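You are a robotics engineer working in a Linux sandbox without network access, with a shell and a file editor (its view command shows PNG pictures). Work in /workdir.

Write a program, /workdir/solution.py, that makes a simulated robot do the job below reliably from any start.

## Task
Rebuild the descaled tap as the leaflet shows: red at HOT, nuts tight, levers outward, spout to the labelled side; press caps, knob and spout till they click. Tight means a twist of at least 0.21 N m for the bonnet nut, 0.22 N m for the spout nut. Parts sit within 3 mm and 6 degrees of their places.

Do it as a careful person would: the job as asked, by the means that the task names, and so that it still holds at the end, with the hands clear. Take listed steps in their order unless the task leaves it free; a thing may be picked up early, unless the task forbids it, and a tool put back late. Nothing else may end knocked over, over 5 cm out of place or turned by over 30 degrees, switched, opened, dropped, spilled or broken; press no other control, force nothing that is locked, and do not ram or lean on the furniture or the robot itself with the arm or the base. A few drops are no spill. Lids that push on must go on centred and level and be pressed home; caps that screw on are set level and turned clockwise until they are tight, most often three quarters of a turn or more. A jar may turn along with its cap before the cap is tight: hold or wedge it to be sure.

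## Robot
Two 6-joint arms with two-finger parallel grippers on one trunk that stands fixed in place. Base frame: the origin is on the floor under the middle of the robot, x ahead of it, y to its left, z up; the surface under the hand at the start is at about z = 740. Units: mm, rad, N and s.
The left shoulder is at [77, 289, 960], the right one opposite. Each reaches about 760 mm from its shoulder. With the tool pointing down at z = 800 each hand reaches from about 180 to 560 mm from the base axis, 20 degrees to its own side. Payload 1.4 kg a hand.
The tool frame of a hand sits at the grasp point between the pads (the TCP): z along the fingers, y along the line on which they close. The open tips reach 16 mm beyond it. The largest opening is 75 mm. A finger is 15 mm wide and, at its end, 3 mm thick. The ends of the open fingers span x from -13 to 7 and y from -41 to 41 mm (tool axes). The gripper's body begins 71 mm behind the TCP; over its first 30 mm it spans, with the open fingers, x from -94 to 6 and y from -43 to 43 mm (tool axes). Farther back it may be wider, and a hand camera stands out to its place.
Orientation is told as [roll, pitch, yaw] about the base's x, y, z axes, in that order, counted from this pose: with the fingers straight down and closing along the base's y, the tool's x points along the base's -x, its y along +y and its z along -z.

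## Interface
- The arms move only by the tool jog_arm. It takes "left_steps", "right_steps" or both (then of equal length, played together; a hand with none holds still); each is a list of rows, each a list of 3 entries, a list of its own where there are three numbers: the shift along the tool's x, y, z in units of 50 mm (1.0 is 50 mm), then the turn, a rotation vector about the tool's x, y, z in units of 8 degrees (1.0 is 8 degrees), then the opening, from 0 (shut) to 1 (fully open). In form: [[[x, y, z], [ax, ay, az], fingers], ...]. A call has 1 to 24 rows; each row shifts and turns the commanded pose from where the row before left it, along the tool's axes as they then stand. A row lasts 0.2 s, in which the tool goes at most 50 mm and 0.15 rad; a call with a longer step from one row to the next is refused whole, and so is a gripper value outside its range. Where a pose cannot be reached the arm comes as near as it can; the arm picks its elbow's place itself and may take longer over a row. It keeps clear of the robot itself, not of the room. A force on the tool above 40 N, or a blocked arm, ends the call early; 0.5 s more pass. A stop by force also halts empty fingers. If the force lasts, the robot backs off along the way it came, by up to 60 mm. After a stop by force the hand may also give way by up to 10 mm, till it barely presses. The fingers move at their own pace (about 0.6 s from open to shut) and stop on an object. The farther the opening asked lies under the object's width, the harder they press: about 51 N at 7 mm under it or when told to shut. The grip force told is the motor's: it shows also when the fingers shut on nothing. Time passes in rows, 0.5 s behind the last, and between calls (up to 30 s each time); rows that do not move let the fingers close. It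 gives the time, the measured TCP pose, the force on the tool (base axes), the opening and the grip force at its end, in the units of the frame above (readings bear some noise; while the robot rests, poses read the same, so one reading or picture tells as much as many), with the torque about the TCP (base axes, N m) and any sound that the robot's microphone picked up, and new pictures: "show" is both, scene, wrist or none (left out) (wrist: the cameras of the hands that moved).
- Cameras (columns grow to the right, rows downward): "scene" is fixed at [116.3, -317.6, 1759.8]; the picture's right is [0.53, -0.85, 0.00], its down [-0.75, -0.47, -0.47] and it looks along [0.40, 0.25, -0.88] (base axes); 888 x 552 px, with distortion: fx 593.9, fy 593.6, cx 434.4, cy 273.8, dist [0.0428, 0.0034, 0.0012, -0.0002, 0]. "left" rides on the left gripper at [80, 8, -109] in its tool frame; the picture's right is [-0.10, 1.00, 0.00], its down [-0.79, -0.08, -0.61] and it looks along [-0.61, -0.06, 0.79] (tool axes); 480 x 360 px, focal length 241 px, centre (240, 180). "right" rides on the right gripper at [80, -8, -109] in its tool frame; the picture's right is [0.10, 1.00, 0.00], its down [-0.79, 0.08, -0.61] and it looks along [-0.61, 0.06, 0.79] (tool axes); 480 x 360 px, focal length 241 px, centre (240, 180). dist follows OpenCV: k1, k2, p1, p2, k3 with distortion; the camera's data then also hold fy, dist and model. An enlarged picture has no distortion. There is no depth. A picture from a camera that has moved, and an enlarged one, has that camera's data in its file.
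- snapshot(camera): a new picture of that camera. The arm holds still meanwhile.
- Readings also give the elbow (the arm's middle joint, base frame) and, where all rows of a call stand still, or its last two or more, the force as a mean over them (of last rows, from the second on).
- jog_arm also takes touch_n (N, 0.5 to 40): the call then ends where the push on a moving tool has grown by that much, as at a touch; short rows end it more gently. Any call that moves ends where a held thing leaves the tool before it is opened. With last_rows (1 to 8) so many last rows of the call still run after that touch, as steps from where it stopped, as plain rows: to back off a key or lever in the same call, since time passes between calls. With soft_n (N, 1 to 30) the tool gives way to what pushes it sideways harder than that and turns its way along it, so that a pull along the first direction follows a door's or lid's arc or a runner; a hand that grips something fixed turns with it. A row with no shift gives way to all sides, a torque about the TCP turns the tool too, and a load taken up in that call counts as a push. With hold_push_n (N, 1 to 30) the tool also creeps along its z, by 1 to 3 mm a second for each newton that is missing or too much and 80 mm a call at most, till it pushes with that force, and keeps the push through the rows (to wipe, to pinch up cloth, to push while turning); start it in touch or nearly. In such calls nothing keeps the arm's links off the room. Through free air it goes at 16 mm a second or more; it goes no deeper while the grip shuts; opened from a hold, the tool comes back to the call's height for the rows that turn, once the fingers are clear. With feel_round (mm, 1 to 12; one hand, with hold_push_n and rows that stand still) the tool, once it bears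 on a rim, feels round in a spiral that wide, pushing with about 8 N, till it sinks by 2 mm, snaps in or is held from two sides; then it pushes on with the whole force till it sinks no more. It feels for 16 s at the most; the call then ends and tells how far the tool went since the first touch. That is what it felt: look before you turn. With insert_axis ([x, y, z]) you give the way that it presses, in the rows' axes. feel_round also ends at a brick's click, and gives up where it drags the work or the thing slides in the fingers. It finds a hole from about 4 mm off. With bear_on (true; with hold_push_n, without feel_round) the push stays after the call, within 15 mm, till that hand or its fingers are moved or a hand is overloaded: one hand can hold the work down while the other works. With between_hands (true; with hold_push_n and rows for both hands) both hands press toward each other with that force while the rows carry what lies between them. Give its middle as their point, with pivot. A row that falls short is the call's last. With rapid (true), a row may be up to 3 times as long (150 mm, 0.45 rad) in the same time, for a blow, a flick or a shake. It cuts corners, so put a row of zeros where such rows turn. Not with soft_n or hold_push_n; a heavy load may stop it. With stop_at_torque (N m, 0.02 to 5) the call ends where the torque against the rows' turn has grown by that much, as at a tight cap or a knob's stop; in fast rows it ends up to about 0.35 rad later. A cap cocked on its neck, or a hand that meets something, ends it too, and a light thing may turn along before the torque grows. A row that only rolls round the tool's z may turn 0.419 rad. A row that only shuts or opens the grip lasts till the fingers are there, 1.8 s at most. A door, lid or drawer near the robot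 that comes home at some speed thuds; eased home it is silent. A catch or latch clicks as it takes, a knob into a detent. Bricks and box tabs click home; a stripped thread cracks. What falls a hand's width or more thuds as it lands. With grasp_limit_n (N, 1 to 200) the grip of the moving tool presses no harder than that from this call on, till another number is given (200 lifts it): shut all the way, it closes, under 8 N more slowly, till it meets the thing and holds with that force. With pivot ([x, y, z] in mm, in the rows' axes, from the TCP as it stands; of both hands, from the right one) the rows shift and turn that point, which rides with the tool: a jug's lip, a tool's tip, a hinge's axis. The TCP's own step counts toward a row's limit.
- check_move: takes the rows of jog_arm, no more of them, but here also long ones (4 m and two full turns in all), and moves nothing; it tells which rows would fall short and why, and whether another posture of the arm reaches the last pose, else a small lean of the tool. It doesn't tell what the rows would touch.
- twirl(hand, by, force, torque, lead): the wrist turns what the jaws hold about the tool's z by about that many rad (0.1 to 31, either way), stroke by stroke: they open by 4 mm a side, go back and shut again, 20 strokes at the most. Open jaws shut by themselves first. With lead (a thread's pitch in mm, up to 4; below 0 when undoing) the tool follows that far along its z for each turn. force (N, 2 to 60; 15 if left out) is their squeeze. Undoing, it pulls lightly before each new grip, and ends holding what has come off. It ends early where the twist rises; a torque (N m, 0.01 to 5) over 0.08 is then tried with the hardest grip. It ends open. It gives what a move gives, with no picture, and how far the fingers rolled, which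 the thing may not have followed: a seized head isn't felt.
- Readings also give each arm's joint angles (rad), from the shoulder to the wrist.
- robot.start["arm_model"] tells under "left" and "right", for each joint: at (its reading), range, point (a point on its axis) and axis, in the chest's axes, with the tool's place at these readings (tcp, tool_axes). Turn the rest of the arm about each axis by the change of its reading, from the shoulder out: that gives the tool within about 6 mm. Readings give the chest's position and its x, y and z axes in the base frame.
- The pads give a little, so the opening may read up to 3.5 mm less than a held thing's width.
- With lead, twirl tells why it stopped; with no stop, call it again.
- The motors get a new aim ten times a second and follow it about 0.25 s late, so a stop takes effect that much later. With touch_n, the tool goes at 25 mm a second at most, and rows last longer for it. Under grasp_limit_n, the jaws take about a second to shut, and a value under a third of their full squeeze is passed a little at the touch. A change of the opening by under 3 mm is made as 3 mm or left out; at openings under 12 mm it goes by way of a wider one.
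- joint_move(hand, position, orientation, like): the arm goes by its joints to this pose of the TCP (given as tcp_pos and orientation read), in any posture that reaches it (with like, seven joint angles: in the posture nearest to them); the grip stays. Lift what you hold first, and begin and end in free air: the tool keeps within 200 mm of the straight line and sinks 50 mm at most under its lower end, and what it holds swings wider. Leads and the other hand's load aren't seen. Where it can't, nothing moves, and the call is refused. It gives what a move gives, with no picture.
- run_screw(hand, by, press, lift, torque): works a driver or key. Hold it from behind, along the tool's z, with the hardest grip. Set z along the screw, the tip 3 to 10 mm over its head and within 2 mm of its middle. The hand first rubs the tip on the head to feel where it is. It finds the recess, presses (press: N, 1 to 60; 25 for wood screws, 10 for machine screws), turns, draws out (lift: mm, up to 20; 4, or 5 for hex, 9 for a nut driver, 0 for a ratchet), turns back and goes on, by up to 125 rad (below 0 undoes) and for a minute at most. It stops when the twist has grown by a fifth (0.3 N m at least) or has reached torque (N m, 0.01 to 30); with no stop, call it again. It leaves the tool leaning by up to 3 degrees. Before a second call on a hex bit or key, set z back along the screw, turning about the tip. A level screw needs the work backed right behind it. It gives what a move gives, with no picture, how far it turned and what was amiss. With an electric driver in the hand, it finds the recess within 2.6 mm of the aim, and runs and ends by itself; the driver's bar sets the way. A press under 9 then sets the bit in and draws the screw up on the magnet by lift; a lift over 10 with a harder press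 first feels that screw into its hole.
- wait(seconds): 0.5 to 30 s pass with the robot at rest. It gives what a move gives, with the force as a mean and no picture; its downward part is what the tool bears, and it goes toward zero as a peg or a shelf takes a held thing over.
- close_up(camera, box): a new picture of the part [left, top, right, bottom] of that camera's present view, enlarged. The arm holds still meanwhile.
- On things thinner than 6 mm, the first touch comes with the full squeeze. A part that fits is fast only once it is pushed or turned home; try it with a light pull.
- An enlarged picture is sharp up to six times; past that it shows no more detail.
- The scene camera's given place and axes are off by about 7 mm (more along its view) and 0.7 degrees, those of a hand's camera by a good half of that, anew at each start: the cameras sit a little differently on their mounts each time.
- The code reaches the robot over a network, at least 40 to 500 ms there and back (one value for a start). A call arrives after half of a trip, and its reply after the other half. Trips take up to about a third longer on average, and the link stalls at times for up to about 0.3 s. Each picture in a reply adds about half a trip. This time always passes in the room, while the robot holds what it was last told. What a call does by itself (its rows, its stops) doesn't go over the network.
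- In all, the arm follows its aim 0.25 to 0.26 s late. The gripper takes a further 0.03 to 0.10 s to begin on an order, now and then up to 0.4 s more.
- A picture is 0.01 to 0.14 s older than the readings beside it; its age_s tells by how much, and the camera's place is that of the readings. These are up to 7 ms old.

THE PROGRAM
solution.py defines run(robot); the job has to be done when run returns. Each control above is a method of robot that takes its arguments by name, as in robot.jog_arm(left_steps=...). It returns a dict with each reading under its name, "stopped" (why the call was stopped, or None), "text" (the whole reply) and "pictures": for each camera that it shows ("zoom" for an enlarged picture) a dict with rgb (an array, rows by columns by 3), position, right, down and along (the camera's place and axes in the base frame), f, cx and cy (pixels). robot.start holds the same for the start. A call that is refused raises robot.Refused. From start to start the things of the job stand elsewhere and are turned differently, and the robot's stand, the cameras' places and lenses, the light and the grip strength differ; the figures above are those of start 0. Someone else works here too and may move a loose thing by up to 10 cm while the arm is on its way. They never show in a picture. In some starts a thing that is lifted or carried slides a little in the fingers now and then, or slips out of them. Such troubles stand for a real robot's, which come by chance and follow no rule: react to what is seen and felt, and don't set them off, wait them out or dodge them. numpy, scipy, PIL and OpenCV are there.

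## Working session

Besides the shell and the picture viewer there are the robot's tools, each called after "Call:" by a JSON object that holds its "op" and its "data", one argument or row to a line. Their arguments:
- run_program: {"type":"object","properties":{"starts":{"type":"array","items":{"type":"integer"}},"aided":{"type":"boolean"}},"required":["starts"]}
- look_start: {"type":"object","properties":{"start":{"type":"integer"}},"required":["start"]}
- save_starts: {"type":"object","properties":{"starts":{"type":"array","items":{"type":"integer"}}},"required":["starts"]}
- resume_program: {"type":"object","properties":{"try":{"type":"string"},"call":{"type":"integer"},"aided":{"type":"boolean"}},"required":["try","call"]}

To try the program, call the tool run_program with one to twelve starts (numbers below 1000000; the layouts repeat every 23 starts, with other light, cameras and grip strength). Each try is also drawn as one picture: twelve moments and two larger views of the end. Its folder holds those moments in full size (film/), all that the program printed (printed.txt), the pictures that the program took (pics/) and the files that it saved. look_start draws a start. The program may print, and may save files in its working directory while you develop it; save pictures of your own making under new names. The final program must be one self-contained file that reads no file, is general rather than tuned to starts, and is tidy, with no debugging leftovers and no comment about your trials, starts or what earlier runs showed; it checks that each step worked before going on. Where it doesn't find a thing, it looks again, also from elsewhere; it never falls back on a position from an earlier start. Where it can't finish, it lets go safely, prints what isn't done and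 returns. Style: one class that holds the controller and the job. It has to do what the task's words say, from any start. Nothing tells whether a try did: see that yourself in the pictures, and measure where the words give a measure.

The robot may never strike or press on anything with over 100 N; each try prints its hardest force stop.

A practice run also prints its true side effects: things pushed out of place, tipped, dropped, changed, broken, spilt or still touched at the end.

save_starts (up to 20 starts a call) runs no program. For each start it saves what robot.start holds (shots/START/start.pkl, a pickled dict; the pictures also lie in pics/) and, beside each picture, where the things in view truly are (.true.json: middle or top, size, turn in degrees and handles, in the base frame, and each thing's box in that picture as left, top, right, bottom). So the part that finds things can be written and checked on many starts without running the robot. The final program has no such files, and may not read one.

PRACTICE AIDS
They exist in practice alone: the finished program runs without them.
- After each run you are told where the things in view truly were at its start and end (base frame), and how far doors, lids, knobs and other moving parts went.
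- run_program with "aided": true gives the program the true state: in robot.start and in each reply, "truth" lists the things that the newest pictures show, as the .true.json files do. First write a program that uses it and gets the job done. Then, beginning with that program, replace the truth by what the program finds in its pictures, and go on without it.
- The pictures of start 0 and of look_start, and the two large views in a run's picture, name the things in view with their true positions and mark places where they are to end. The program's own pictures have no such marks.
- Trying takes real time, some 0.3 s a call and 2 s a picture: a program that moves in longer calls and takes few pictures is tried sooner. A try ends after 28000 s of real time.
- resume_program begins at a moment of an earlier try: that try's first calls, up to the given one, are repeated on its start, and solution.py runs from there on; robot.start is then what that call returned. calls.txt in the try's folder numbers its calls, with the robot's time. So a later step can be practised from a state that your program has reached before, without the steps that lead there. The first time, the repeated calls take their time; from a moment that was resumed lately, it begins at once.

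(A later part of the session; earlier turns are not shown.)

```bash
cd /workdir && cat src/q_handle.py
```

```text
    # ------------------------------------------------------------------------------------------------------- measuring

    @staticmethod
    def extent(body):
        """The middle of a body, in its own frame, and the span that shows all of it."""
        points = skin(placed(body.solids))
        return (points.min(0) + points.max(0)) / 2, norm(np.ptp(points, axis=0)) + 22

    @staticmethod
    def height(part):
        return part.pose[2, 3] - part.seat[2, 3]

    @staticmethod
    def off_centre(part):
        return norm((part.pose - part.seat)[:2, 3])

    @staticmethod
    def turned(part):
        return wrap(bearing(part.pose[:3, 0]) - bearing(part.seat[:3, 0]))

    def match(self, views, part, grid, turns, spread, others):
        """Finds a part in the views among the shifts and turns, and fits it.  Returns the matched share.  The spout is
        placed by its foot alone."""
        body = placed(part.solids[:1] if part.name == 'spout' else part.solids, part.pose)
        middle = self.extent(body)[0]
        blur = max(1.5, 0.4 * pixels_per_mm(views[0], apply(body.pose, middle)))
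        body.pose = search(views, body, grid, turns, blur, others)[1]
        share = refine(views, body, middle, spread, others)
        part.pose = body.pose
        self.note('match', views, [part], others, share)  # DEV
        return share

    @staticmethod
    def find_bow(views, spout, others):
        """Swings the spout's pose round its riser to where its bow shows.  Returns how well it does."""
        for reach, step, blur in (180, 2.5, 3), (3, 0.5, 1.5):
            bow = placed(spout.solids[2:], spout.pose)
            grid = shifts(both_ways(UP, 4, 0.8), both_ways(spout.pose[:3, 0], 1.6, 0.8))
            score, swung = search(views, bow, grid, both_ways(spout.pose[:3, 2], reach * DEG, step * DEG), blur, others)
            spout.pose = frame(spout.pose[:3, 3], swung[:3, :3])
        print('    bow', round(score, 2), round(bearing(spout.pose[:3, 0]) / DEG, 1))  # DEV
        return score

    def surroundings(self, part):
        """What may hide a standing part.  The rack is taken as a little lower, lest it seem to hide what it holds."""
        return self.grippers() + [placed(body.solids, shifted(body.pose, -5 * UP)) if body is self.rack else body
                                  for body in self.bodies(part)]

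    def sight_loose(self, arm, part, reach, least=0.55):
        """Measures a part at rest with a hand's camera.  Returns whether it is within reach mm of where it was.
        Tall parts are seen from the side."""
        before, (middle, span), grid = part.pose, self.extent(part), level_grid(reach, 0.8)
        period = 2 * np.pi if tipping(before) % 180 else part.kind.period
        turns = both_ways(UP, min(period / 2, reach * DEG), 4 * DEG)
        lean = 0.02 if part.name == 'rod' or part.on_post else 0.001
        spread = [5, 5, 0.2 * reach, lean, lean, 0.1 if period else 1e-4]
        if part.name in ('rod', 'spout'):
            grid = shifts(both_ways(self.tool(arm)[:3, 1], reach, 0.4), both_ways(UP, reach / 2, 0.4))
        if part.name == 'rod':
            middle, span = part.kind.hold, 70
        elif part.name == 'spout':
            middle, span, turns, spread = STUB * UP, 50, UNTURNED, [0.3, 0.3, 0.3, 1e-4, 1e-4, 1e-4]
        view = self.look(arm, apply(before, middle), span + 2 * reach)
        if self.match([view], part, grid, turns, spread, self.surroundings(part)) > least:
            return True
        part.pose = before
        return False

    def register(self, view, at):
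        """Corrects the pose of an enlarged view by what is fast on the tap so far.  It tries shifts across the view
        first and, if these match poorly, also small turns and shifts along it."""
        fixed, others = self.landmarks()
        edges, (right, down, along) = outline(view, fixed, others), view.pose[:3, :3].T
        if len(edges) < 30:
            return
        grid, blur = shifts(both_ways(right, 8, 0.4), both_ways(down, 8, 0.4)), max(1.5, 0.3 * pixels_per_mm(view, at))
        steps = [np.r_[4 * a * along, 0.02 * (b * right + c * down)] for a, b, c in product((0, -1, 1), repeat=3)]
        fits = []
        for starts in steps[:1], steps[1:]:
            motions = np.vstack([grid @ motion(step, at) for step in starts]).reshape(len(starts), -1, 4, 4)
            scores = np.array([rate(view, edges[::len(edges) // 250 + 1], each, blur) for each in motions])
            for best in np.argsort(-scores.max(1))[:3]:
                fits.append(align([(view, edges)], at, [3, 3, 3, 0.01, 0.01, 0.01], (4, 3, 2, 1.5),
                                  motions[best, scores[best].argmax()]))
            if fits[0][2] > 0.76:
                break
        view.pose = inverse(max(fits, key=lambda fit: fit[2])[0]) @ view.pose
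        self.note('register', [view], fixed, others, max(fit[2] for fit in fits))  # DEV

    def locate_tool(self, arm, at, span):
        """Notes where a tool truly is, by what its camera shows of the tap round a point.  Returns that view."""
        view = self.look(arm, at, span)
        self.register(view, at)
        arm.seen = view.pose @ inverse(arm.mount)
        return view

    @staticmethod
    def sights(part):
        return [(apply(part.pose, [x, 0, z]), span) for x, z, span in part.kind.sights]

    def look_from_both(self, arm, part):
        """Views of a part at the tap from both hands, and what may hide it in them."""
        views, (first, *rest) = [], self.sights(part)
        for eye in arm, self.other(arm):
            views.append(self.locate_tool(eye, *first))
            for sight in rest:
                views.append(self.look(eye, *sight))
                views[-1].pose = views[-2].pose
        return views, [placed(fingers(eye.width), eye.seen) for eye in self.arms] + self.bodies(part)

    def sight_held(self, arm, reach):
        """Measures, from both hands, where the held part is over the tap.  Returns how high it is over its seat."""
        part, tool = arm.held, self.tool(arm)
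        self.check_grip(arm)
        part.pose = tool @ part.grip
        views, others = self.look_from_both(arm, part)
        spread, fits = [2, 2, 2, 0.02, 0.02, 0.05 if part.kind.period else 1e-4], []
        yaws = both_ways(UP, 2 * reach * DEG * (part.name == 'lever'), 3 * DEG)
        for reach, turns in (reach, yaws), (12, both_ways(tool[:3, 1], 24 * DEG, 6 * DEG)):
            part.pose = arm.seen @ part.grip
            limits = zip(tool[:3, :3].T, (reach, 2, reach))
            grid = shifts(*(both_ways(axis, limit, max(0.5, limit / 16)) for axis, limit in limits))
            share = self.match(views, part, grid, turns, spread, others)
            between = np.linalg.norm((apply(inverse(arm.seen), skin(part)) - PAD)[:, ::2], axis=1).min() < 8
            fits.append((between * share - 0.05 * len(fits), part.pose))
            if fits[0][0] > 0.72:
                break
        share, pose = max(fits, key=lambda fit: fit[0])
        print('    held', 'cam', difference(tool, arm.seen)[:3], 'grip change', difference(arm.seen @ part.grip, pose) * [1, 1, 1, 57, 57, 57], np.array([f[0] for f in fits]))  # DEV
        if share >= 0.45:
            part.grip = inverse(arm.seen) @ pose
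        part.pose = arm.seen @ part.grip
        if share < 0.45:
            raise Setback('it cannot be seen in the hand')
        return self.height(part)

    def sight_placed(self, arm, part, reach):
        """Measures, from both hands, a part that is on its post, within reach mm of the height at which it is thought
        to be.  Returns whether it was seen there."""
        views, others = self.look_from_both(arm, part)
        spread, fits = [1, 1, 2, 0.06, 0.06, 0.05 if part.kind.period else 1e-4], [(0.68, part.pose)]
        highest = part.kind.gates[0] - part.kind.seat
        heights = np.unique(np.clip(self.height(part) + both_ways(1, reach, 5), 0, highest))
        guesses = [part.pose] + [shifted(part.seat, height * UP) for height in heights]
        turns, grid = np.vstack([TIPPED, 1.7 * TIPPED[1:]]), shifts(both_ways(UP, 3, 0.5))
        if part.name == 'seal':
            guesses += [part.seat @ spin(yaw * DEG) @ HOOKED for yaw in range(0, 360, 20)]
            turns = np.vstack([turns, 2.8 * TIPPED[1:]])
        elif part.name == 'bonnet nut':
            turns = both_ways(UP, 30 * DEG, 5 * DEG)
        elif part.name == 'lever':
            guesses, turns = [part.seat @ DROOP, part.seat, part.pose], both_ways(UP, 90 * DEG, 2 * DEG)
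        elif part.name == 'rod':
            turns = level_grid(4.9, 1.2)[:, :3, 3] * DEG
        elif part.name == 'knob':
            turns, grid = UNTURNED, shifts(*(both_ways(axis, 6, 0.6) for axis in np.eye(3)))
        elif part.name == 'spout':
            guesses, turns, spread = guesses[1:], UNTURNED, [0.3, 0.3, 2, 0.005, 0.005, 1e-4]
        for guess in guesses:
            part.pose = guess
            share = self.match(views, part, grid, turns, spread, others)
            if -2 < self.height(part) < highest + 3 and self.off_centre(part) < 9:
                fits.append((share - 0.1 * (part.name in SOFT), part.pose))
                if share > 0.87:
                    break
        share, part.pose = max(fits, key=lambda fit: fit[0])
        print('    placed', difference(part.seat, part.pose) * [1, 1, 1, 57, 57, 57], np.array([f[0] for f in fits[1:]] + [0]))  # DEV
        return share > fits[0][0] and (part.name != 'spout' or self.find_bow(views, part, others) > 0.3)

    def sight_washer(self, arm, part):
        """Looks down into a post.  Returns whether grey rubber shows at its bottom, with bare brass above."""
        at = self.over_seat(part, 75)[:3, 3]
        outward = unit((at - arm.points[0]) * [1, 1, 0])
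        over = frame(at - 10 * outward + 125 * UP, leaning(20 * DEG, bearing(outward)))
        self.travel(arm, self.raised(arm, over, 0))
        view = self.locate_tool(arm, at, 60)

        def warmth_of(*circles):
            points = apply(part.seat, np.vstack([circle(r, z)[:, :3] for r, z in circles]))
            return warmth(view, points[~hidden(points, view.pose[:3, 3], [self.tap])])

        rim, wall, bottom = warmth_of((11.3, 24.1)), warmth_of((8.6, 15), (8.6, 18)), warmth_of((5.5, 10), (6.5, 10))
        print('    washer', rim, wall, bottom, view.pose[:3, 3] - at)  # DEV
        self.note('bore', [view], [placed(part.solids, part.seat)], [self.tap], bottom)  # DEV
        return bottom < 0.35 * rim < wall

    def tip_height(self, arm):
        """How high the fingertips are, as the hand's camera sees it."""
        self.locate_tool(arm, apply(self.tool(arm), FINGERTIP) - 10 * UP, 100)
        return apply(arm.seen, FINGERTIP)[2]

    def sight_heading(self, arm, spout):
        """How far the spout, held by the foot of its bow, is turned counterclockwise from its place."""
        view, across = self.locate_tool(arm, *self.sights(spout)[-1]), spout.seat[:3, 1]
        aside = (apply(arm.seen, FINGERTIP) - spout.seat[:3, 3]) @ across
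        foot = spout.seat[:3, 3] + aside * across + self.height(spout) * UP
        bow = placed(spout.solids[2:], frame(foot, turn((bearing(arm.seen[:3, 1]) + np.pi / 2) * UP)))
        score, spout.pose = search([view], bow, shifts(both_ways(UP, 3, 1)), both_ways(UP, 12 * DEG, 0.5 * DEG), 1.5,
                                   [placed(fingers(arm.width), arm.seen)])
        spout.pose = frame(foot, (spout.pose if score > 0.25 else bow.pose)[:3, :3])
        print('    heading', round(score, 2), round(aside, 1), round(self.turned(spout) / DEG, 1))  # DEV
        return self.turned(spout)

    # -------------------------------------------------------------------------------------------------------- handling

    def other(self, arm):
        return self.left if arm is self.right else self.right

    @staticmethod
    def way_out(part, tool):
        """The shift by which open fingers leave a part: upward, but not through the spout's bow."""
        return -65 * tool[:3, 2] if part.name == 'spout' else 40 * UP

    @staticmethod
    def is_gripping(arm, part):
        return max(SOFT.get(part.name, part.width) - 6, 1.5) < arm.width < part.width + 9 and arm.grip > 1

    def check_grip(self, arm):
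        if not self.is_gripping(arm, arm.held):
            raise Setback('it has slipped')

    def grasp(self, arm, part, grip):
        """Shuts the fingers on a part with the tool at grip, following the part to where it is seen."""
        relative, out, jaws = inverse(part.pose) @ grip, self.way_out(part, grip), self.jaws(part, part.pose, grip)
        self.make_room(arm, grip[:3, 3])
        arm.in_step, arm.opening, part.width = False, jaws.opening, jaws.width
        self.travel(arm, shifted(grip, out))
        for distance, reach in (1, 16), (0.35, 5), (0.07, 3):
            if distance < 1:
                self.expect(self.move(arm, shifted(part.pose @ relative, distance * out), 6))
            if not self.sight_loose(arm, part, reach, 0.55 if distance == 1 else 0.45):
                part.state = 'lost'
                raise Setback('it is not where it was')
            print('    take', distance, part.pose[:3, 3], difference(part.pose @ relative, self.tool(arm)) * [1, 1, 1, 57, 57, 57])  # DEV
        self.settle(arm, part.pose @ relative, FINGERTIP, (1.0, 1.0, 0.7), 10)
        print('    settled', difference(part.pose @ relative, self.tool(arm)) * [1, 1, 1, 57, 57, 57])  # DEV
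        self.set_fingers(arm, SOFT.get(part.name, 0), grasp_limit_n=part.kind.squeeze)
        print('    width', arm.width, arm.grip)  # DEV
        if not self.is_gripping(arm, part):
            raise Setback('the fingers missed it')
        if part.name in SOFT:
            part.solids = [squashed(SHAPES[part.name][0], (arm.width + 0.6) / part.kind.width)]
            part.pose = part.pose @ spin(bearing(self.tool(arm)[:3, 1] @ part.pose[:3, :3]) - np.pi / 2)
        part.grip = inverse(self.tool(arm)) @ part.pose
        part.grip[1, 3] -= apply(part.grip, jaws.hold)[1]
        part.sag = WEIGHTS.get(part.name, 0) * self.jacobian(arm, part.pose[:3, 3])[2] / STIFFNESS
        part.state, arm.held = 'held', part

    def lift(self, arm, height=40):
        self.expect(self.move(arm, self.raised(arm, shifted(self.tool(arm), height * UP), 0), 6))

    @staticmethod
    def carrying(arm, pose, grip):
        """The tool's pose that brings the held part to a pose; a round part is turned to suit the planned grip."""
        tool = pose @ inverse(arm.held.grip)
        return tool if arm.held.kind.keyed else spin(bearing(grip[:3, 1]) - bearing(tool[:3, 1]), pose[:3, 3]) @ tool

    def let_go(self, arm, pose):
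        """Leaves the held part at a pose.  Rubber is let spring back between the fingers."""
        part = arm.held
        self.ease(arm)
        for opening in np.arange(arm.opening + 3.1, part.kind.width + 4, 3.1) if part.name in SOFT else ():
            self.set_fingers(arm, opening)
        self.set_fingers(arm, part.width + SPARE)
        part.pose, part.solids, part.state, arm.held = pose, SHAPES[part.name], 'loose', None
        self.expect(self.move(arm, self.raised(arm, shifted(self.tool(arm), self.way_out(part, self.tool(arm))), 0), 7))

    def put_down(self, arm, stop, grip):
        """Sets the held part on the table, with the tool turned as in the planned grip."""
        part = arm.held
        points = np.vstack([skin(placed(part.solids, grip @ part.grip)), apply(grip, TIP_CORNERS) - 1.5 * UP])
        tool = shifted(grip, (TABLE - points[:, 2].min()) * UP)
        self.make_room(arm, stop[:3, 3])
        self.carry(arm, shifted(tool, 25 * UP))
        self.expect(self.move(arm, shifted(tool, 4 * UP), 6))
        aim = self.loaded(arm, self.lines(arm, [shifted(tool, -UP)], 10)[-1], 0.5, stop[:3, 3])
        self.expect(self.send(arm, [(arm.aim + aim) / 2, aim, aim, aim]))
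        pose = self.tool(arm) @ part.grip
        yaw = bearing(pose[:3, 2] if tipping(stop) else pose[:3, 0])
        self.let_go(arm, resting(np.r_[pose[:2, 3], stop[2, 3]], yaw, tipping(stop)))

    def plan_drag(self, part, top):
        """How to draw a part nearer by its top: the arm, the tool's pose, the pull, and the shift by which the hand
        leaves.  Under an overhang, the hand leans sideways and leaves along its fingers."""
        obstacles, options = self.obstacles(part), []
        tree, shares = cKDTree(obstacles[:, :2]), np.linspace(0, 1, 5)[:, None]
        for arm, tilt, swing, roll, aside in product(self.arms, (20, 32, 44, 50), (0, -20, 20, -40, 40), (0, -45, 45),
                                                     range(-60, 61, 20)):
            heading = bearing(top - arm.points[0])
            pose = frame(top, leaning(tilt * DEG, heading + swing * DEG) @ turn(roll * DEG * AHEAD)) @ frame(-FINGERTIP)
            pull, out = -65 * turn((heading + aside * DEG) * UP)[:, 0], -120 * pose[:3, 2] if roll else 35 * UP
            room = min(tree.query((top + shares[1:] * pull)[:, :2])[0].min(), 35)
            awkward = (abs(aside) + abs(swing) + tilt / 2 + 3 * abs(roll) + norm(top - arm.points[0])) / 10
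            options.append((room - awkward, arm, pose, pull, out))
        for _, arm, pose, pull, out in best_first(options):
            way = np.vstack([shares * out, out + 160 * shares[1:] * UP])
            gaps = (self.gap(shifted(pose, by), obstacles, 0, 0) for by in [*way, *(shares * pull), *(way + pull)])
            if self.solve(arm, shifted(pose, 8 * UP)) is not None and all(gap > 2 for gap in gaps):
                return arm, pose, pull, out
        raise Setback('no grip reaches it')

    def drag(self, part):
        """Draws a part that no grip reaches toward an arm, with the fingertips on its top."""
        if tipping(part.pose) % 180 or part.name in RACKED:
            raise Setback('no grip reaches it')
        points = skin(placed(part.solids[:1], part.pose))
        top = np.r_[points[:, :2].mean(0), points[:, 2].max()]
        arm, pose, pull, out = self.plan_drag(part, top)
        relative, arm.opening = inverse(part.pose) @ pose, 0
        self.make_room(arm, top)
        self.travel(arm, self.raised(arm, shifted(pose, out), 0))
        if self.sight_loose(arm, part, 16):
            pose = part.pose @ relative
            self.expect(self.move(arm, self.raised(arm, shifted(pose, 6 * UP), 0), 5))
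            path = self.lines(arm, [shifted(pose, share * pull) for share in np.linspace(0.02, 1, 6)], 5)
            aims = [self.led(arm, q, q - before) - 5 * self.jacobian(arm, top, q)[2] / STIFFNESS
                    for before, q in zip([arm.q, *path], path)]
            self.send(arm, aims + aims[-1:])
            self.ease(arm)
            self.lift(arm, 12)
            self.expect(self.move(arm, self.raised(arm, shifted(self.tool(arm), out), 0), 7))
        part.state = 'lost'
        self.find_lost(top + pull)

    # --------------------------------------------------------------------------------------------------------- fitting

    @staticmethod
    def over_seat(part, height):
        """A part's pose over its seat, with its bottom at a height over the table."""
        return shifted(part.seat, (height - part.kind.seat) * UP)

    def line_up(self, arm, gate):
        """Brings the held part to just over a gate, so that a dip of the shoulder takes it straight in.  Once it is on
        its post, that may keep it from getting there."""
        part = arm.held
        for attempt in range(3 if part.on_post else 12):
            dip = self.jacobian(arm, part.pose[:3, 3])[:3, SHOULDER]
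            height = part.pose[2, 3] - TABLE - gate
            near = 1 < height < HOVER + 3
            goal = shifted(self.over_seat(part, gate), ((height if near else HOVER) + 1) * dip / dip[2] - UP)
            step = difference(part.pose, self.carrying(arm, goal, self.tool(arm)) @ part.grip)
            print('    line_up', gate, 'h %.1f' % height, step * [1, 1, 1, 57, 57, 57])  # DEV
            askew = norm(step[3:]) > (2 + 0.2 * attempt) * DEG
            if near and not askew and norm(step[:2]) < part.kind.play + 0.07 * attempt:
                return
            point = (self.tool(arm) @ part.grip)[:3, 3]
            if askew or norm(step[:2]) > 4 or step[2] < -5 or height < 1.5:
                tool = motion(step, point) @ self.tool(arm)
                from_above = [shifted(tool, max(8, -step[2]) * UP), shifted(tool, UP)]
                self.expect(self.follow(arm, self.lines(arm, from_above, 4)))
            else:
                tool = shifted(self.tool(arm), 0.85 * step[:3])
            self.settle(arm, tool, part.grip[:3, 3], (0.4, 0.4, 2.0), 5)
            self.sight_held(arm, 3)
        if not part.on_post:
            raise Setback('it does not line up')

    def aim_at_rod(self, arm, knob):
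        """The rod has play in its guide, so the knob goes to where the rod is seen."""
        rod = next(part for part in self.parts if part.name == 'rod')
        if not self.sight_placed(arm, rod, 0):
            raise Setback('the rod cannot be seen')
        knob.seat = frame([*apply(rod.pose, 90 * UP)[:2], knob.seat[2, 3]])

    def insert(self, arm, grip):
        """Takes the held part through its gates.  Pinched rubber does not fit: it is set down squarely on its post."""
        part, self.clicked = arm.held, False
        self.carry(arm, self.carrying(arm, self.over_seat(part, part.kind.gates[0] + 14), grip))
        self.stand_by(self.other(arm))
        self.sight_held(arm, 8)
        for gate in part.kind.gates:
            depth = min(part.kind.entry, gate - part.kind.seat)
            for attempt in range(5):
                if part.name == 'knob':
                    self.aim_at_rod(arm, part)
                self.line_up(arm, gate)
                self.dip(arm, part.pose[2, 3] - TABLE - gate + depth)
                self.sight_held(arm, 7)
                print('    gate', gate, 'at %.1f' % (part.pose[2, 3] - TABLE - gate), difference(part.seat, part.pose) * [1, 1, 0, 57, 57, 0])  # DEV
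                entered = part.pose[2, 3] - TABLE < gate - np.clip(0.4 * depth, 1, 2) or self.clicked
                if entered or part.name in SOFT and self.off_centre(part) < 0.9 + 0.15 * attempt:
                    break
                self.lift(arm, 12)
                self.sight_held(arm, 5)
            else:
                raise Setback('it does not go on')
            part.on_post = True

    def lower(self, arm, height):
        """Lets the held part slide down its post till it is at a height over its seat."""
        part = arm.held
        self.expect(self.move(arm, shifted(self.tool(arm), part.seat[:3, 3] + height * UP - part.pose[:3, 3]), 4))
        part.pose = shifted(part.pose, (height - self.height(part)) * UP)

    def approach(self, arm, part, pose, out):
        """Takes the tool to a pose near a part on the tap, from a shift away, correcting it by what its camera sees."""
        self.stand_by(self.other(arm))
        self.travel(arm, self.raised(arm, shifted(pose, out), 0))
        for share in 0.4, 0, 0:
            self.locate_tool(arm, *self.sights(part)[-1])
            goal = self.tool(arm) @ inverse(arm.seen) @ shifted(pose, share * out)
            print('    approach', share, difference(self.tool(arm), goal) * [1, 1, 1, 57, 57, 57])  # DEV
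            if norm((goal - self.tool(arm))[:3, 3]) > 6:
                self.expect(self.move(arm, goal, 6))
            else:
                self.settle(arm, goal, FINGERTIP, (0.6, 0.6, 2.0), 6, 0.5 * DEG)

    def press_spout(self, part):
        """Takes the spout by the foot of its bow, from above, swings it into line, and presses it home.  It cannot be
        turned once it has clicked."""
        arm, point = self.right, apply(part.seat, (STUB + RISER + self.height(part)) * UP)
        pose = frame(point + 7 * part.seat[:3, 0], leaning(22 * DEG, bearing(-part.seat[:3, 0]))) @ frame(-FINGERTIP)
        arm.opening = 60
        self.approach(arm, part, spin(np.clip(self.turned(part), -STROKE / 2, STROKE / 2), point) @ pose, 70 * UP)
        try:
            self.set_fingers(arm, 0, grasp_limit_n=part.kind.squeeze)
            print('    width', arm.width, difference(pose, self.tool(arm)) * [1, 1, 1, 57, 57, 57])  # DEV
            if not self.is_gripping(arm, part):
                raise Setback('the fingers missed it')
            for attempt in range(6):
                if self.clicked or abs(self.sight_heading(arm, part)) < (0.7 + 0.15 * attempt) * DEG:
                    break
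                self.twist(arm, self.tool(arm), point, 0, self.turned(part), 0)
            self.bear_down(arm, point, lambda: self.clicked, PUSHES[-2], True)
        finally:
            self.ease(arm)
            self.set_fingers(arm, 60)
            self.move(arm, self.raised(arm, shifted(self.tool(arm), 70 * UP), 0), 7)
        self.stand_by(arm)

    def bring_home(self, arm):
        """Presses the held part down its post into its seat.  The spout is only lowered: it is not in line yet."""
        part, clicking = arm.held, arm.held.name in CLICKING

        def home():
            return self.clicked or self.sight_held(arm, 7) < 0.8 and not clicking

        if self.height(part) > 9 and part.name not in PUSHED:
            self.lower(arm, 4 if clicking else 1)
        if part.name != 'spout':
            self.bear_down(arm, part.pose[:3, 3], home, PUSHES[-2] if part.name in PUSHED else 11, clicking)

    def push_home(self, arm, part, limit):
        """Presses a part that stands on its post down with the fingertips.  A seal that sits askew would wedge, so it
        is only pressed on its high side, till it is level."""
        (opening, top), low_side = PUSHED[part.name], unit(part.pose[:3, 2] * [1, 1, 0])
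        askew = part.name == 'seal' and lean_of(part.pose) > ASKEW

        def spot():
            return apply(part.pose, top * UP + askew * 11 * unit(part.pose[2, :3] * [1, 1, 0]))

        def home():
            if askew:
                return not self.sight_placed(arm, part, 0) or part.pose[:3, 2] @ low_side < 3 * DEG
            part.pose = shifted(part.seat, min(self.height(part), self.tip_height(arm) - part.seat[2, 3] - top) * UP)
            print('      tip at %.1f' % self.height(part))  # DEV
            return self.clicked or self.height(part) < 0.3 and part.name not in CLICKING

        arm.opening, point = 0 if askew else opening, spot()
        turned = (leaning(tilt, bearing(point - arm.points[0])) for tilt in part.kind.tilts)
        poses = [frame(point + 10 * UP, rotation) @ frame(-FINGERTIP) for rotation in turned]
        strains = [self.strain(arm, [pose, shifted(pose, -25 * UP)], np.zeros((1, 3)), part.kind) for pose in poses]
        over = poses[np.argmin(np.maximum(strains, 1))]
        self.travel(arm, shifted(over, 15 * UP))
        self.expect(self.move(arm, over, 5))
        for attempt in range(7):
            if not self.sight_placed(arm, part, 0):
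                return
            ahead, dip = 0 if askew else self.height(part) / 4, self.jacobian(arm, point)[:3, SHOULDER]
            step = spot() - apply(arm.seen, FINGERTIP) - ahead * UP
            aside = step - step[2] * dip / dip[2]
            print('    aim', aside, step[2])  # DEV
            if norm(aside) < 0.7 + 0.15 * attempt or attempt == 6:
                break
            self.settle(arm, shifted(self.tool(arm), 0.8 * aside), FINGERTIP, (0.4, 0.4, 2.0), 5)
        self.dip(arm, -step[2] - ahead - 1)
        self.bear_down(arm, point, home, limit, part.name in CLICKING)
        self.ease(arm)
        self.lift(arm, 25)

    def see_home(self, arm, part):
        """Checks that a part which was let go of is in its seat, and presses it home if it is not.  A part that is
        down and has had two pushes of full force without a sound must have clicked unheard."""
        for attempt in range(8):
            if part.name == 'washer' and self.sight_washer(arm, part):
                return
            if not self.sight_placed(arm, part, 15):
                self.stand_by(arm)
                if not self.sight_placed(arm, part, 60):
                    part.state = 'lost'
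                    raise Setback('it is not on its post')
            down = self.height(part) < 1.8 and lean_of(part.pose) < (8 if part.name == 'lever' else 5) * DEG
            if down and (self.clicked or attempt >= 2 or part.name not in CLICKING):
                return
            if part.name == 'spout':
                self.press_spout(part)
            elif part.name in PUSHED and not tipping(part.pose):
                self.push_home(arm, part, 8 + 3 * attempt if lean_of(part.pose) > ASKEW else PUSHES[-1])
            else:
                break
        part.jammed = True
        raise Setback('it does not go home')
```

```bash
cd /workdir && cat src/r_job.py src/p_survey.py
```

```text
    # --------------------------------------------------------------------------------------------------------- the job

    def prepare(self):
        self.find_tap()
        for arm in self.right, self.left:
            self.calibrate_from_above(arm)
        self.hot_side = 1 if self.hot_side >= 0 else -1
        self.find_lost()
        for arm in self.left, self.right:
            self.calibrate_close_by(arm)
        save(self, 'cal')  # DEV

    def seat(self, name, post):
        side = post * self.hot_side
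        place = [GUIDE if name in ('rod', 'knob') else 0, side * SIDE_POST, KINDS[name].seat]
        return self.tap.pose @ frame(place, turn((np.pi if name == 'spout' else side * np.pi / 2) * UP))

    def choose(self, name, colour, seat):
        """Of the loose parts of a kind, the one that is easiest to take to a seat; None if none can be found."""
        parts = [part for part in self.parts if (part.name, part.colour) == (name, colour)]
        if not any(part.state == 'loose' for part in parts):
            self.find_lost()
        parts = [part for part in parts if part.state == 'loose']
        if not parts:
            return None
        seating = self.grips(parts[0], seat, True)

        def effort(part):
            return np.inf if tipping(part.pose) else self.best_carry(self.grips(part, part.pose), seating)[0]

        chosen = min(parts, key=lambda part: (effort(part), part.pose[0, 3]))
        chosen.seat = seat
        return chosen

    def best_grip(self, part, pose):
        """The arm and the tool's pose that are best for working on a part on its post."""
        grips = self.grips(part, pose, True)
        if not grips:
            raise Setback('no grip reaches it')
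        return min(grips.values(), key=lambda grip: grip[0])[1:]

    def fetch(self, part):
        """Gets a part into a hand with a grip that suits its seat, by way of stops on the table if need be."""
        for _ in range(6):
            if part.state == 'lost':
                raise Setback('it cannot be found')
            if part.state == 'loose':
                taking, route = self.plan(part)
                if not route:
                    self.drag(part)
                    continue
                print('##', part.name, route[0].name, 'relay' if route[2] is not None else '', 'tipped', tipping(part.pose), part.tried[-1], 'yaw', round(bearing(taking[:3, 1]) / DEG - 90), round(bearing(route[1][:3, 1]) / DEG - 90), 'call', self.robot.n)  # DEV
                self.grasp(route[0], part, taking)
                part.route, part.on_post, part.jammed = route, False, False
                self.lift(route[0], 25)
            arm, leaving, stop = part.route
            if stop is None:
                return
            self.put_down(arm, stop, leaving)
            part.tried = []
        raise Setback('no grip reaches it')

    def regrasp(self, part):
        """Takes hold of a part again that stands on its post."""
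        arm, grip = self.best_grip(part, part.pose)
        slack = wrap(bearing(grip[:3, 1]) - bearing(part.pose[:3, 0]), STROKE) if part.name == 'bonnet nut' else 0
        self.grasp(arm, part, spin(-(slack % STROKE), part.pose[:3, 3]) @ grip)
        part.route, part.jammed = (arm, grip, None), False
        self.stand_by(self.other(arm))

    def unhook(self, part):
        """Takes a part that hangs askew on its post back to the table."""
        grips = self.turning_grips(part, part.pose)
        if not grips:
            raise Setback('no grip reaches it')
        _, arm, grip = min(grips.values(), key=lambda grip: grip[0])
        self.grasp(arm, part, grip)
        part.on_post = False
        self.lift(arm)
        self.check_grip(arm)
        self.set_aside(arm)

    def mount(self, part):
        """Takes a part on from wherever it is to its seat."""
        seat, nut = part.seat, 'nut' in part.name
        if part.on_post and tipping(part.pose):
            self.unhook(part)
        if part.on_post and (part.name == 'spout' or not (nut or part.jammed)):
            return self.see_home(part.route[0], part)
        if part.on_post and (self.clicked or self.height(part) < (3.5 if nut else 1.8)):
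            self.regrasp(part)
        else:
            self.fetch(part)
        arm, grip, _ = part.route
        if not part.on_post:
            try:
                self.insert(arm, grip)
            finally:
                part.seat = seat
        if nut:
            if self.height(part) > 12:
                self.lower(arm, 7)
            if self.sight_held(arm, 7) > 3.5:
                self.dip(arm, self.height(part) - 3)
                self.sight_held(arm, 7)
            self.screw(arm, grip)
        else:
            if part.name not in SOFT and not self.clicked:
                self.bring_home(arm)
            self.let_go(arm, part.pose)
        save(self, 'h%d' % self.robot.n)  # DEV
        self.see_home(arm, part)

    def set_aside(self, arm):
        """Stands the held part on a free spot."""
        part = arm.held
        part.pose = self.tool(arm) @ part.grip
        spot = self.free_spots(part)[0][0]
        self.put_down(arm, resting(spot), shifted(self.tool(arm), spot - part.pose[:3, 3]))

    def recover(self, part, afresh):
        """After a setback, gets the hands clear and finds out where the part is.  Afresh, it is not kept in hand."""
        for arm in self.arms:
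            arm.in_step = False
            if arm.held and not self.is_gripping(arm, arm.held):
                part.pose, part.solids = self.tool(arm) @ part.grip, SHAPES[part.name]
                part.state, arm.held = 'lost', None
            if arm.held and part.on_post:
                self.let_go(arm, self.tool(arm) @ part.grip)
            elif arm.post is None:
                if not arm.held:
                    self.set_fingers(arm, max(arm.width, part.kind.opening))
                clear = shifted(self.tool(arm), 40 * UP if arm.held else self.way_out(part, self.tool(arm)))
                self.move(arm, self.raised(arm, clear, 0), 6)
            if arm.held and afresh and part.name not in RACKED:
                self.set_aside(arm)
        last = part.pose[:3, 3]
        if part.state != 'held' and part.route and norm((last - part.seat[:3, 3])[:2]) < 30:
            for arm in sorted(self.arms, key=lambda arm: arm.post is not None):
                self.stand_by(arm)
            part.pose = part.seat
            part.on_post = (self.sight_placed(self.right, part, 60)
                            or part.name == 'washer' and self.sight_washer(self.right, part))
            part.state = 'loose' if part.on_post else 'lost'
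        if part.state == 'lost':
            part.on_post, part.pose, part.tried = False, frame(last), []
            self.find_lost(last)

    def fit(self, name, colour, post):
        """Does one step of the leaflet."""
        part, self.clicked = None, False
        if name == 'spout':
            self.parts[-1].state = 'lost'
        for attempt in range(ATTEMPTS):
            try:
                if part:
                    self.recover(part, attempt % 2 == 0)
                if not part or not (part.state == 'held' or part.on_post):
                    part = self.choose(name, colour, self.seat(name, post))
                if not part:
                    break
                self.mount(part)
            except Setback as setback:
                print(f'{name}: {setback}')
                save(self, 'f%d' % self.robot.n)  # DEV
                continue
            part.state = 'fitted'
            if name not in (*HANDLES, 'rod', 'spout'):
                part.pose = part.seat
            return
        raise Setback(f'the {name} could not be fitted')

    def withdraw(self, arm):
        """Leaves what a hand still holds on its post or on the table, and takes the hand away."""
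        arm.in_step, part = False, arm.held
        if part and (part.on_post or not self.is_gripping(arm, part)):
            self.let_go(arm, self.tool(arm) @ part.grip)
        elif part:
            self.set_aside(arm)
        elif arm.post is None:
            self.set_fingers(arm, min(arm.width + 16, 75))
        self.park(arm)

    def run(self):
        steps, askew = list(STEPS), []
        try:
            self.prepare()
            while steps:
                self.fit(*steps[0])
                steps.pop(0)
                askew = self.straighten()
                save(self, str(len(STEPS) - len(steps) - 1))  # DEV
        except Setback as setback:
            print(f'Stopped: {setback}.')
        for arm in sorted(self.arms, key=lambda arm: arm.post is not None):
            try:
                self.withdraw(arm)
            except Setback as setback:
                print(f'The {arm.name} hand could not be taken away: {setback}.')
        undone = [f'fit the {colour} {name}' if colour else f'fit a {name}' for name, colour, _ in steps]
        undone += [f'straighten a {name}' for name in askew]
        print('Not done: ' + ', '.join(undone) + '.' if undone else 'The tap is rebuilt.')

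    # --------------------------------------------------------------------------------------------------------- finding

    def overlook(self, arm, point, back=100, swing=0.0, tilt=12 * DEG):
        """Takes a hand high over the table, to where its camera looks down on a point."""
        offset = (point - arm.points[0]) * [1, 1, 0]
        yaw = bearing(offset) + swing
        position = point - min(back, norm(offset) - 250) * np.array([np.cos(yaw), np.sin(yaw), 0])
        position[2], arm.opening = TABLE + OVERHEAD + 60 * (tilt - 12 * DEG), 75
        self.travel(arm, self.raised(arm, frame(position, leaning(tilt, yaw)), 0))

    def find_fixture(self, arm, name, solids, turns):
        """Looks for a large thing all over the work area, then checks it close up.  Returns it as a body, or None."""
        view, others, leads = self.look(arm), self.grippers() + self.bodies()[:1], []
        level, grid = [9, 9, 0.01, 1e-4, 1e-4, 0.05], shifts(both_ways(AHEAD, 130, 4), both_ways(LEFT, 80, 4))
        for y in range(-300, 301, 150):
            body = Record(name=name, pose=frame(WORK_MIDDLE + y * LEFT), solids=solids)
            body.pose = search([view], body, grid, turns, 2, others)[1]
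            share = refine([view], body, np.zeros(3), level, others)
            whole = len(outline(view, [body], others)) / len(outline(view, [body], margin=-9999))
            if not self.tap or norm(body.pose[:2, 3] - self.tap.pose[:2, 3]) > 170:
                leads.append((share * min(1.0, whole / 0.6), body))
        for _, body in best_first(leads)[:2]:
            view = self.look(arm, body.pose[:3, 3] + 30 * UP, 280)
            refine([view], body, np.zeros(3), level, others)
            share = refine([view], Record(**vars(body)), np.zeros(3), [9, 9, 9, 0.02, 0.02, 0.02], others)
            print('    fixture', np.array([f[0] for f in leads]), body.pose[:3, 3], round(bearing(body.pose[:3, 0]) / DEG, 1), '%.2f' % share)  # DEV
            if share > 0.58:
                return body
        return None

    def find_tap(self):
        for arm in self.arms:
            self.park(arm)
        for arm in None, self.right, self.left:
            if arm:
                self.overlook(arm, WORK_MIDDLE, 200)
            self.tap = self.find_fixture(arm, 'tap', tap_solids(), both_ways(UP, 25 * DEG, 3 * DEG))
            if arm:
                self.park(arm)
            if self.tap:
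                return
        raise Setback('the tap cannot be found')

    def sight_tap(self, arm):
        """Calibrates an arm by one more picture of the tap.  Returns the view, or None."""
        view = self.look(arm)
        if not arm.fingers_seen:
            arm.fingers_seen = self.locate_fingers(arm, [view])
            view.pose = self.camera(arm)
        information = self.locate_camera(view, len(arm.sightings) < 2)
        if information is None:
            return None
        self.calibrate(arm, view, information)
        return view

    def calibrate_from_above(self, arm):
        """Also reads which side is HOT, from the colours of the labels."""
        self.park(self.other(arm))
        for back, swing in (190, 0), (130, 25), (230, -20), (150, -10), (210, 15):
            if len(arm.sightings) < 3:
                self.overlook(arm, self.tap.pose[:3, 3], back, swing * DEG)
                view = self.sight_tap(arm)
                for side in (1, -1) if view else ():
                    label = segment([-58, side * 58, 11.5], [-58, side * 94, 11.5])[:, :3]
                    self.hot_side += side * warmth(view, apply(self.tap.pose, np.vstack([label, label + 10 * UP])))
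        if len(arm.sightings) < 2 or not arm.fingers_seen:
            raise Setback(f'the {arm.name} hand cannot make out the tap')

    def calibrate_close_by(self, arm):
        self.stand_by(self.other(arm))
        centre, obstacles = self.tap.pose[:3, 3], self.obstacles()
        for tilt, swing, back, height in (10, 20, 90, 130), (20, -20, 70, 120), (30, 0, 50, 110), (15, 15, 130, 100):
            yaw = bearing(centre - arm.points[0]) + swing * DEG
            back = max(back, norm((centre - arm.points[0])[:2]) - 450 - 2 * tilt)
            pose = frame(centre + [-back * np.cos(yaw), -back * np.sin(yaw), height], leaning(tilt * DEG, yaw))
            if self.solve(arm, pose) is not None and self.gap(pose, obstacles, 0, 75) > TRAVEL_GAP:
                self.travel(arm, pose)
                self.sight_tap(arm)

    def scan(self, view, name, places, grid=level_grid(22.5, 1.5), rest=(0, 0)):
        """Where a kind of part may rest in a view, near any of the places, as a list of (quality, colour, pose)."""
        kind, solids, others = KINDS[name], SHAPES[name], self.grippers() + self.bodies()[:2]
        racked, lying, found = name in RACKED and not rest[0], rest[0] % 180, []
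        middle, span = self.extent(placed(solids))
        headings = np.arange(0, 2 * np.pi, 14 / span) if lying else [0]
        poses = [resting(-bool(lying) * middle[2] * turn(yaw * UP)[:, 0], yaw, *rest) for yaw in headings]
        rack, leads = [self.rack] if racked else [], []
        for place in places[in_picture(view, project(view, places + 38 * racked * UP), -10)]:
            bodies = [placed(solids[:1], shifted(pose, place)) for pose in poses]
            ranked = best_first(search([view], body, grid, UNTURNED, 2, rack) for body in bodies)
            leads += ranked[:4 // len(places) or 1]
        for score, pose in best_first(leads)[:4]:
            if score < 0.18:
                break
            body = placed(solids, pose)
            if kind.period and not lying:
                turns = both_ways(UP, kind.period / 2, 6 * DEG)
                body.pose = search([view], body, level_grid(3, 1.5), turns, 2, others)[1]
            lean, yaw = 0.02 if name == 'rod' else 0.003, 0.1 if kind.period or lying else 1e-4
            share = refine([view], body, middle * bool(lying), [5, 5, 2, lean, lean, yaw], others)
            edges = outline(view, [body], others)
            if len(edges) < max(20, 0.75 * len(outline(view, [body], rack, -9999))):
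                continue
            quality = share + rate(view, edges, np.eye(4)[None], 1)[0]
            if name == 'cartridge':
                red = warmth(view, apply(body.pose, np.outer(np.arange(24, 33), UP))) > 0.3
                found.append((quality, 'red' if red else 'blue', body.pose))
                continue
            seen = tint(view, body, others)
            for colour in ('red', 'blue') if name == 'cap' else (None,):
                off_colour = max(0.0, norm(seen - TINTS.get((name, colour), seen)) - 0.35)
                found.append((quality - off_colour, colour, body.pose))
        return found

    def is_free(self, name, pose):
        """Whether a part at a pose would leave room for what is known to stand on the table."""
        racked = name in RACKED and not tipping(pose)
        taken = np.vstack([skin(body) for body in self.bodies() if not (racked and body is self.rack)])
        points = skin(placed(SHAPES[name][:1], pose))
        return np.mean(cKDTree(taken[taken[:, 2] < TABLE + 55, :2]).query(points[:, :2])[0] < 5) < 0.4

    def adopt(self, candidates):
        """Gives the lost parts the best of the (quality, colour, pose, name) that rest on a free place."""
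        for quality, colour, pose, name in best_first(candidates):
            lost = [part for part in self.parts if (part.name, part.colour, part.state) == (name, colour, 'lost')]
            if quality > (1.36 if tipping(pose) else 1.2) and lost and self.is_free(name, pose):
                lost[0].pose, lost[0].state = pose, 'loose'
                print('    found', name, colour or '', apply(pose, SHAPES[name][0].high[2] / 2 * UP).round(1), tipping(pose), round(bearing(pose[:3, 0] + pose[:3, 2]) / DEG), '%.2f' % quality)  # DEV

    def inspect(self, arm, candidates, rests):
        """Takes a closer look at the best candidates, to tell how they lie.  Returns what is found there."""
        found, places = [], []
        for quality, _, pose, name in best_first(candidates):
            middle, span = self.extent(placed(SHAPES[name][:1]))
            place = np.r_[apply(pose, middle)[:2], TABLE]
            new = all(norm(place - other) > 15 for other in places)
            if quality > 1.0 and len(places) < 3 and new and self.is_free(name, pose):
                places.append(place)
                view = self.look(arm, apply(pose, middle), 2 * span if name == 'lever' else span + 40)
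                OUT.setdefault('insp', []).append((self.robot.n, name, place, slim(view), self.robot.log[-1]['reply'].get('truth'), [self.tool(a) for a in self.arms]))  # DEV
                found += [(*entry, name) for rest in rests[name]
                          for entry in self.scan(view, name, place[None], level_grid(12, 0.75), rest)]
        return found

    def lost_names(self, among):
        return sorted({part.name for part in self.parts if part.state == 'lost' and part.name in among})

    def nearer_arm(self, point):
        """The arm that is to look at a point, with the other one out of its way."""
        arm = self.left if point[1] > -40 else self.right
        self.park(self.other(arm))
        return arm

    def survey_rack(self, swing):
        for y in 200, -200:
            if not self.rack:
                point = np.array([550.0, y, TABLE])
                arm = self.nearer_arm(point)
                self.overlook(arm, point, 190, swing, 36 * DEG)
                self.rack = self.find_fixture(arm, 'rack', rack_solids(), both_ways(UP, 90 * DEG, 4 * DEG))
        if not self.rack:
            return
        arm = self.nearer_arm(self.rack.pose[:3, 3])
        self.overlook(arm, self.rack.pose[:3, 3], 200, swing, 40 * DEG)
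        views = [self.look(arm, apply(self.rack.pose, point), span)
                 for point, span in (((0, 0, 80), 330), ((0, 55, 50), 170), ((0, -55, 50), 170))]
        self.match(views, self.rack, level_grid(9, 1.5), UNTURNED, [4, 4, 1.5, 0.002, 0.002, 0.02], self.grippers())
        grid = shifts(both_ways(self.rack.pose[:3, 0], 4.5, 1.5), both_ways(self.rack.pose[:3, 1], 15, 1.5))
        self.adopt([(*entry, name) for view in views for name in self.lost_names(RACKED) if name != 'spout' for entry in
                    self.scan(view, name, apply(self.rack.pose, both_ways(LEFT, 90, 30) + RACKED[name] * UP), grid)])
        if 'spout' in self.lost_names(RACKED):
            self.survey_spout(arm, views[0])

    def survey_spout(self, arm, view):
        """The spout stands somewhere along the rack, and sags a little toward its outlet."""
        spout, sag = self.parts[-1], turn(2 * DEG * LEFT)
        spout.pose, others = self.rack.pose @ frame(RACKED['spout'] * UP, sag), self.surroundings(spout)
        grid = shifts(both_ways(self.rack.pose[:3, 0], 1.5, 1.5), both_ways(self.rack.pose[:3, 1], 95, 1))
        spout.pose = search([view], spout, grid, both_ways(UP, np.pi, 3 * DEG), 1.5, others)[1]
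        views = [self.look(arm, *sight) for sight in self.sights(spout)]
        share = self.match(views[:1], spout, level_grid(14, 0.6), UNTURNED, [2, 2, 0.3, 1e-4, 1e-4, 1e-4], others)
        print('    spout', apply(inverse(self.rack.pose), spout.pose[:3, 3]), round(share, 2))  # DEV
        if share > 0.6 and self.find_bow(views, spout, others) > 0.3:
            spout.pose = frame(spout.pose[:3, 3], turn(bearing(spout.pose[:3, 0]) * UP) @ sag)
            spout.state = 'loose'

    def survey_table(self, swing, near, fallen):
        """Looks over the table tile by tile for the lost parts; outward from a place, if one is given."""
        rests = {name: [(0, 0)] * (name not in RACKED) + list(FALLEN.get(name, {}).items()) * fallen for name in KINDS}
        rests = {name: ways for name, ways in rests.items() if ways}
        tiles = [np.array([x, y, TABLE]) for row, y in enumerate(range(310, -501, -135))
                 for x in (395, 525, 655)[::(-1) ** row]]
        if near is not None:
            tiles = [np.array([*near[:2], TABLE])] + sorted(tiles, key=lambda tile: norm(tile - near))
        candidates = []
        for tile in tiles:
            if not self.lost_names(rests):
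                return
            arm = self.nearer_arm(tile)
            self.overlook(arm, tile, 100, swing)
            view, places = self.look(arm, tile, 200), level_grid(90, 45)[:, :3, 3] + tile
            OUT.setdefault('tiles', []).append((self.robot.n, tile, slim(view), self.lost_names(rests), self.robot.log[-1]['reply'].get('truth'), [self.tool(a) for a in self.arms]))  # DEV
            found = [(*entry, name) for name in self.lost_names(rests) for rest in rests[name]
                     for entry in self.scan(view, name, places, rest=rest)]
            candidates += self.inspect(arm, found, rests) if fallen else found
            if near is not None:
                self.adopt([candidate for candidate in candidates if candidate[0] > 1.45])
        self.adopt(candidates)

    def find_lost(self, near=None):
        for swing in 0, 0.4, -0.4:
            if self.lost_names(RACKED):
                self.survey_rack(swing)
            self.survey_table(swing, near, near is not None or swing < 0)
```

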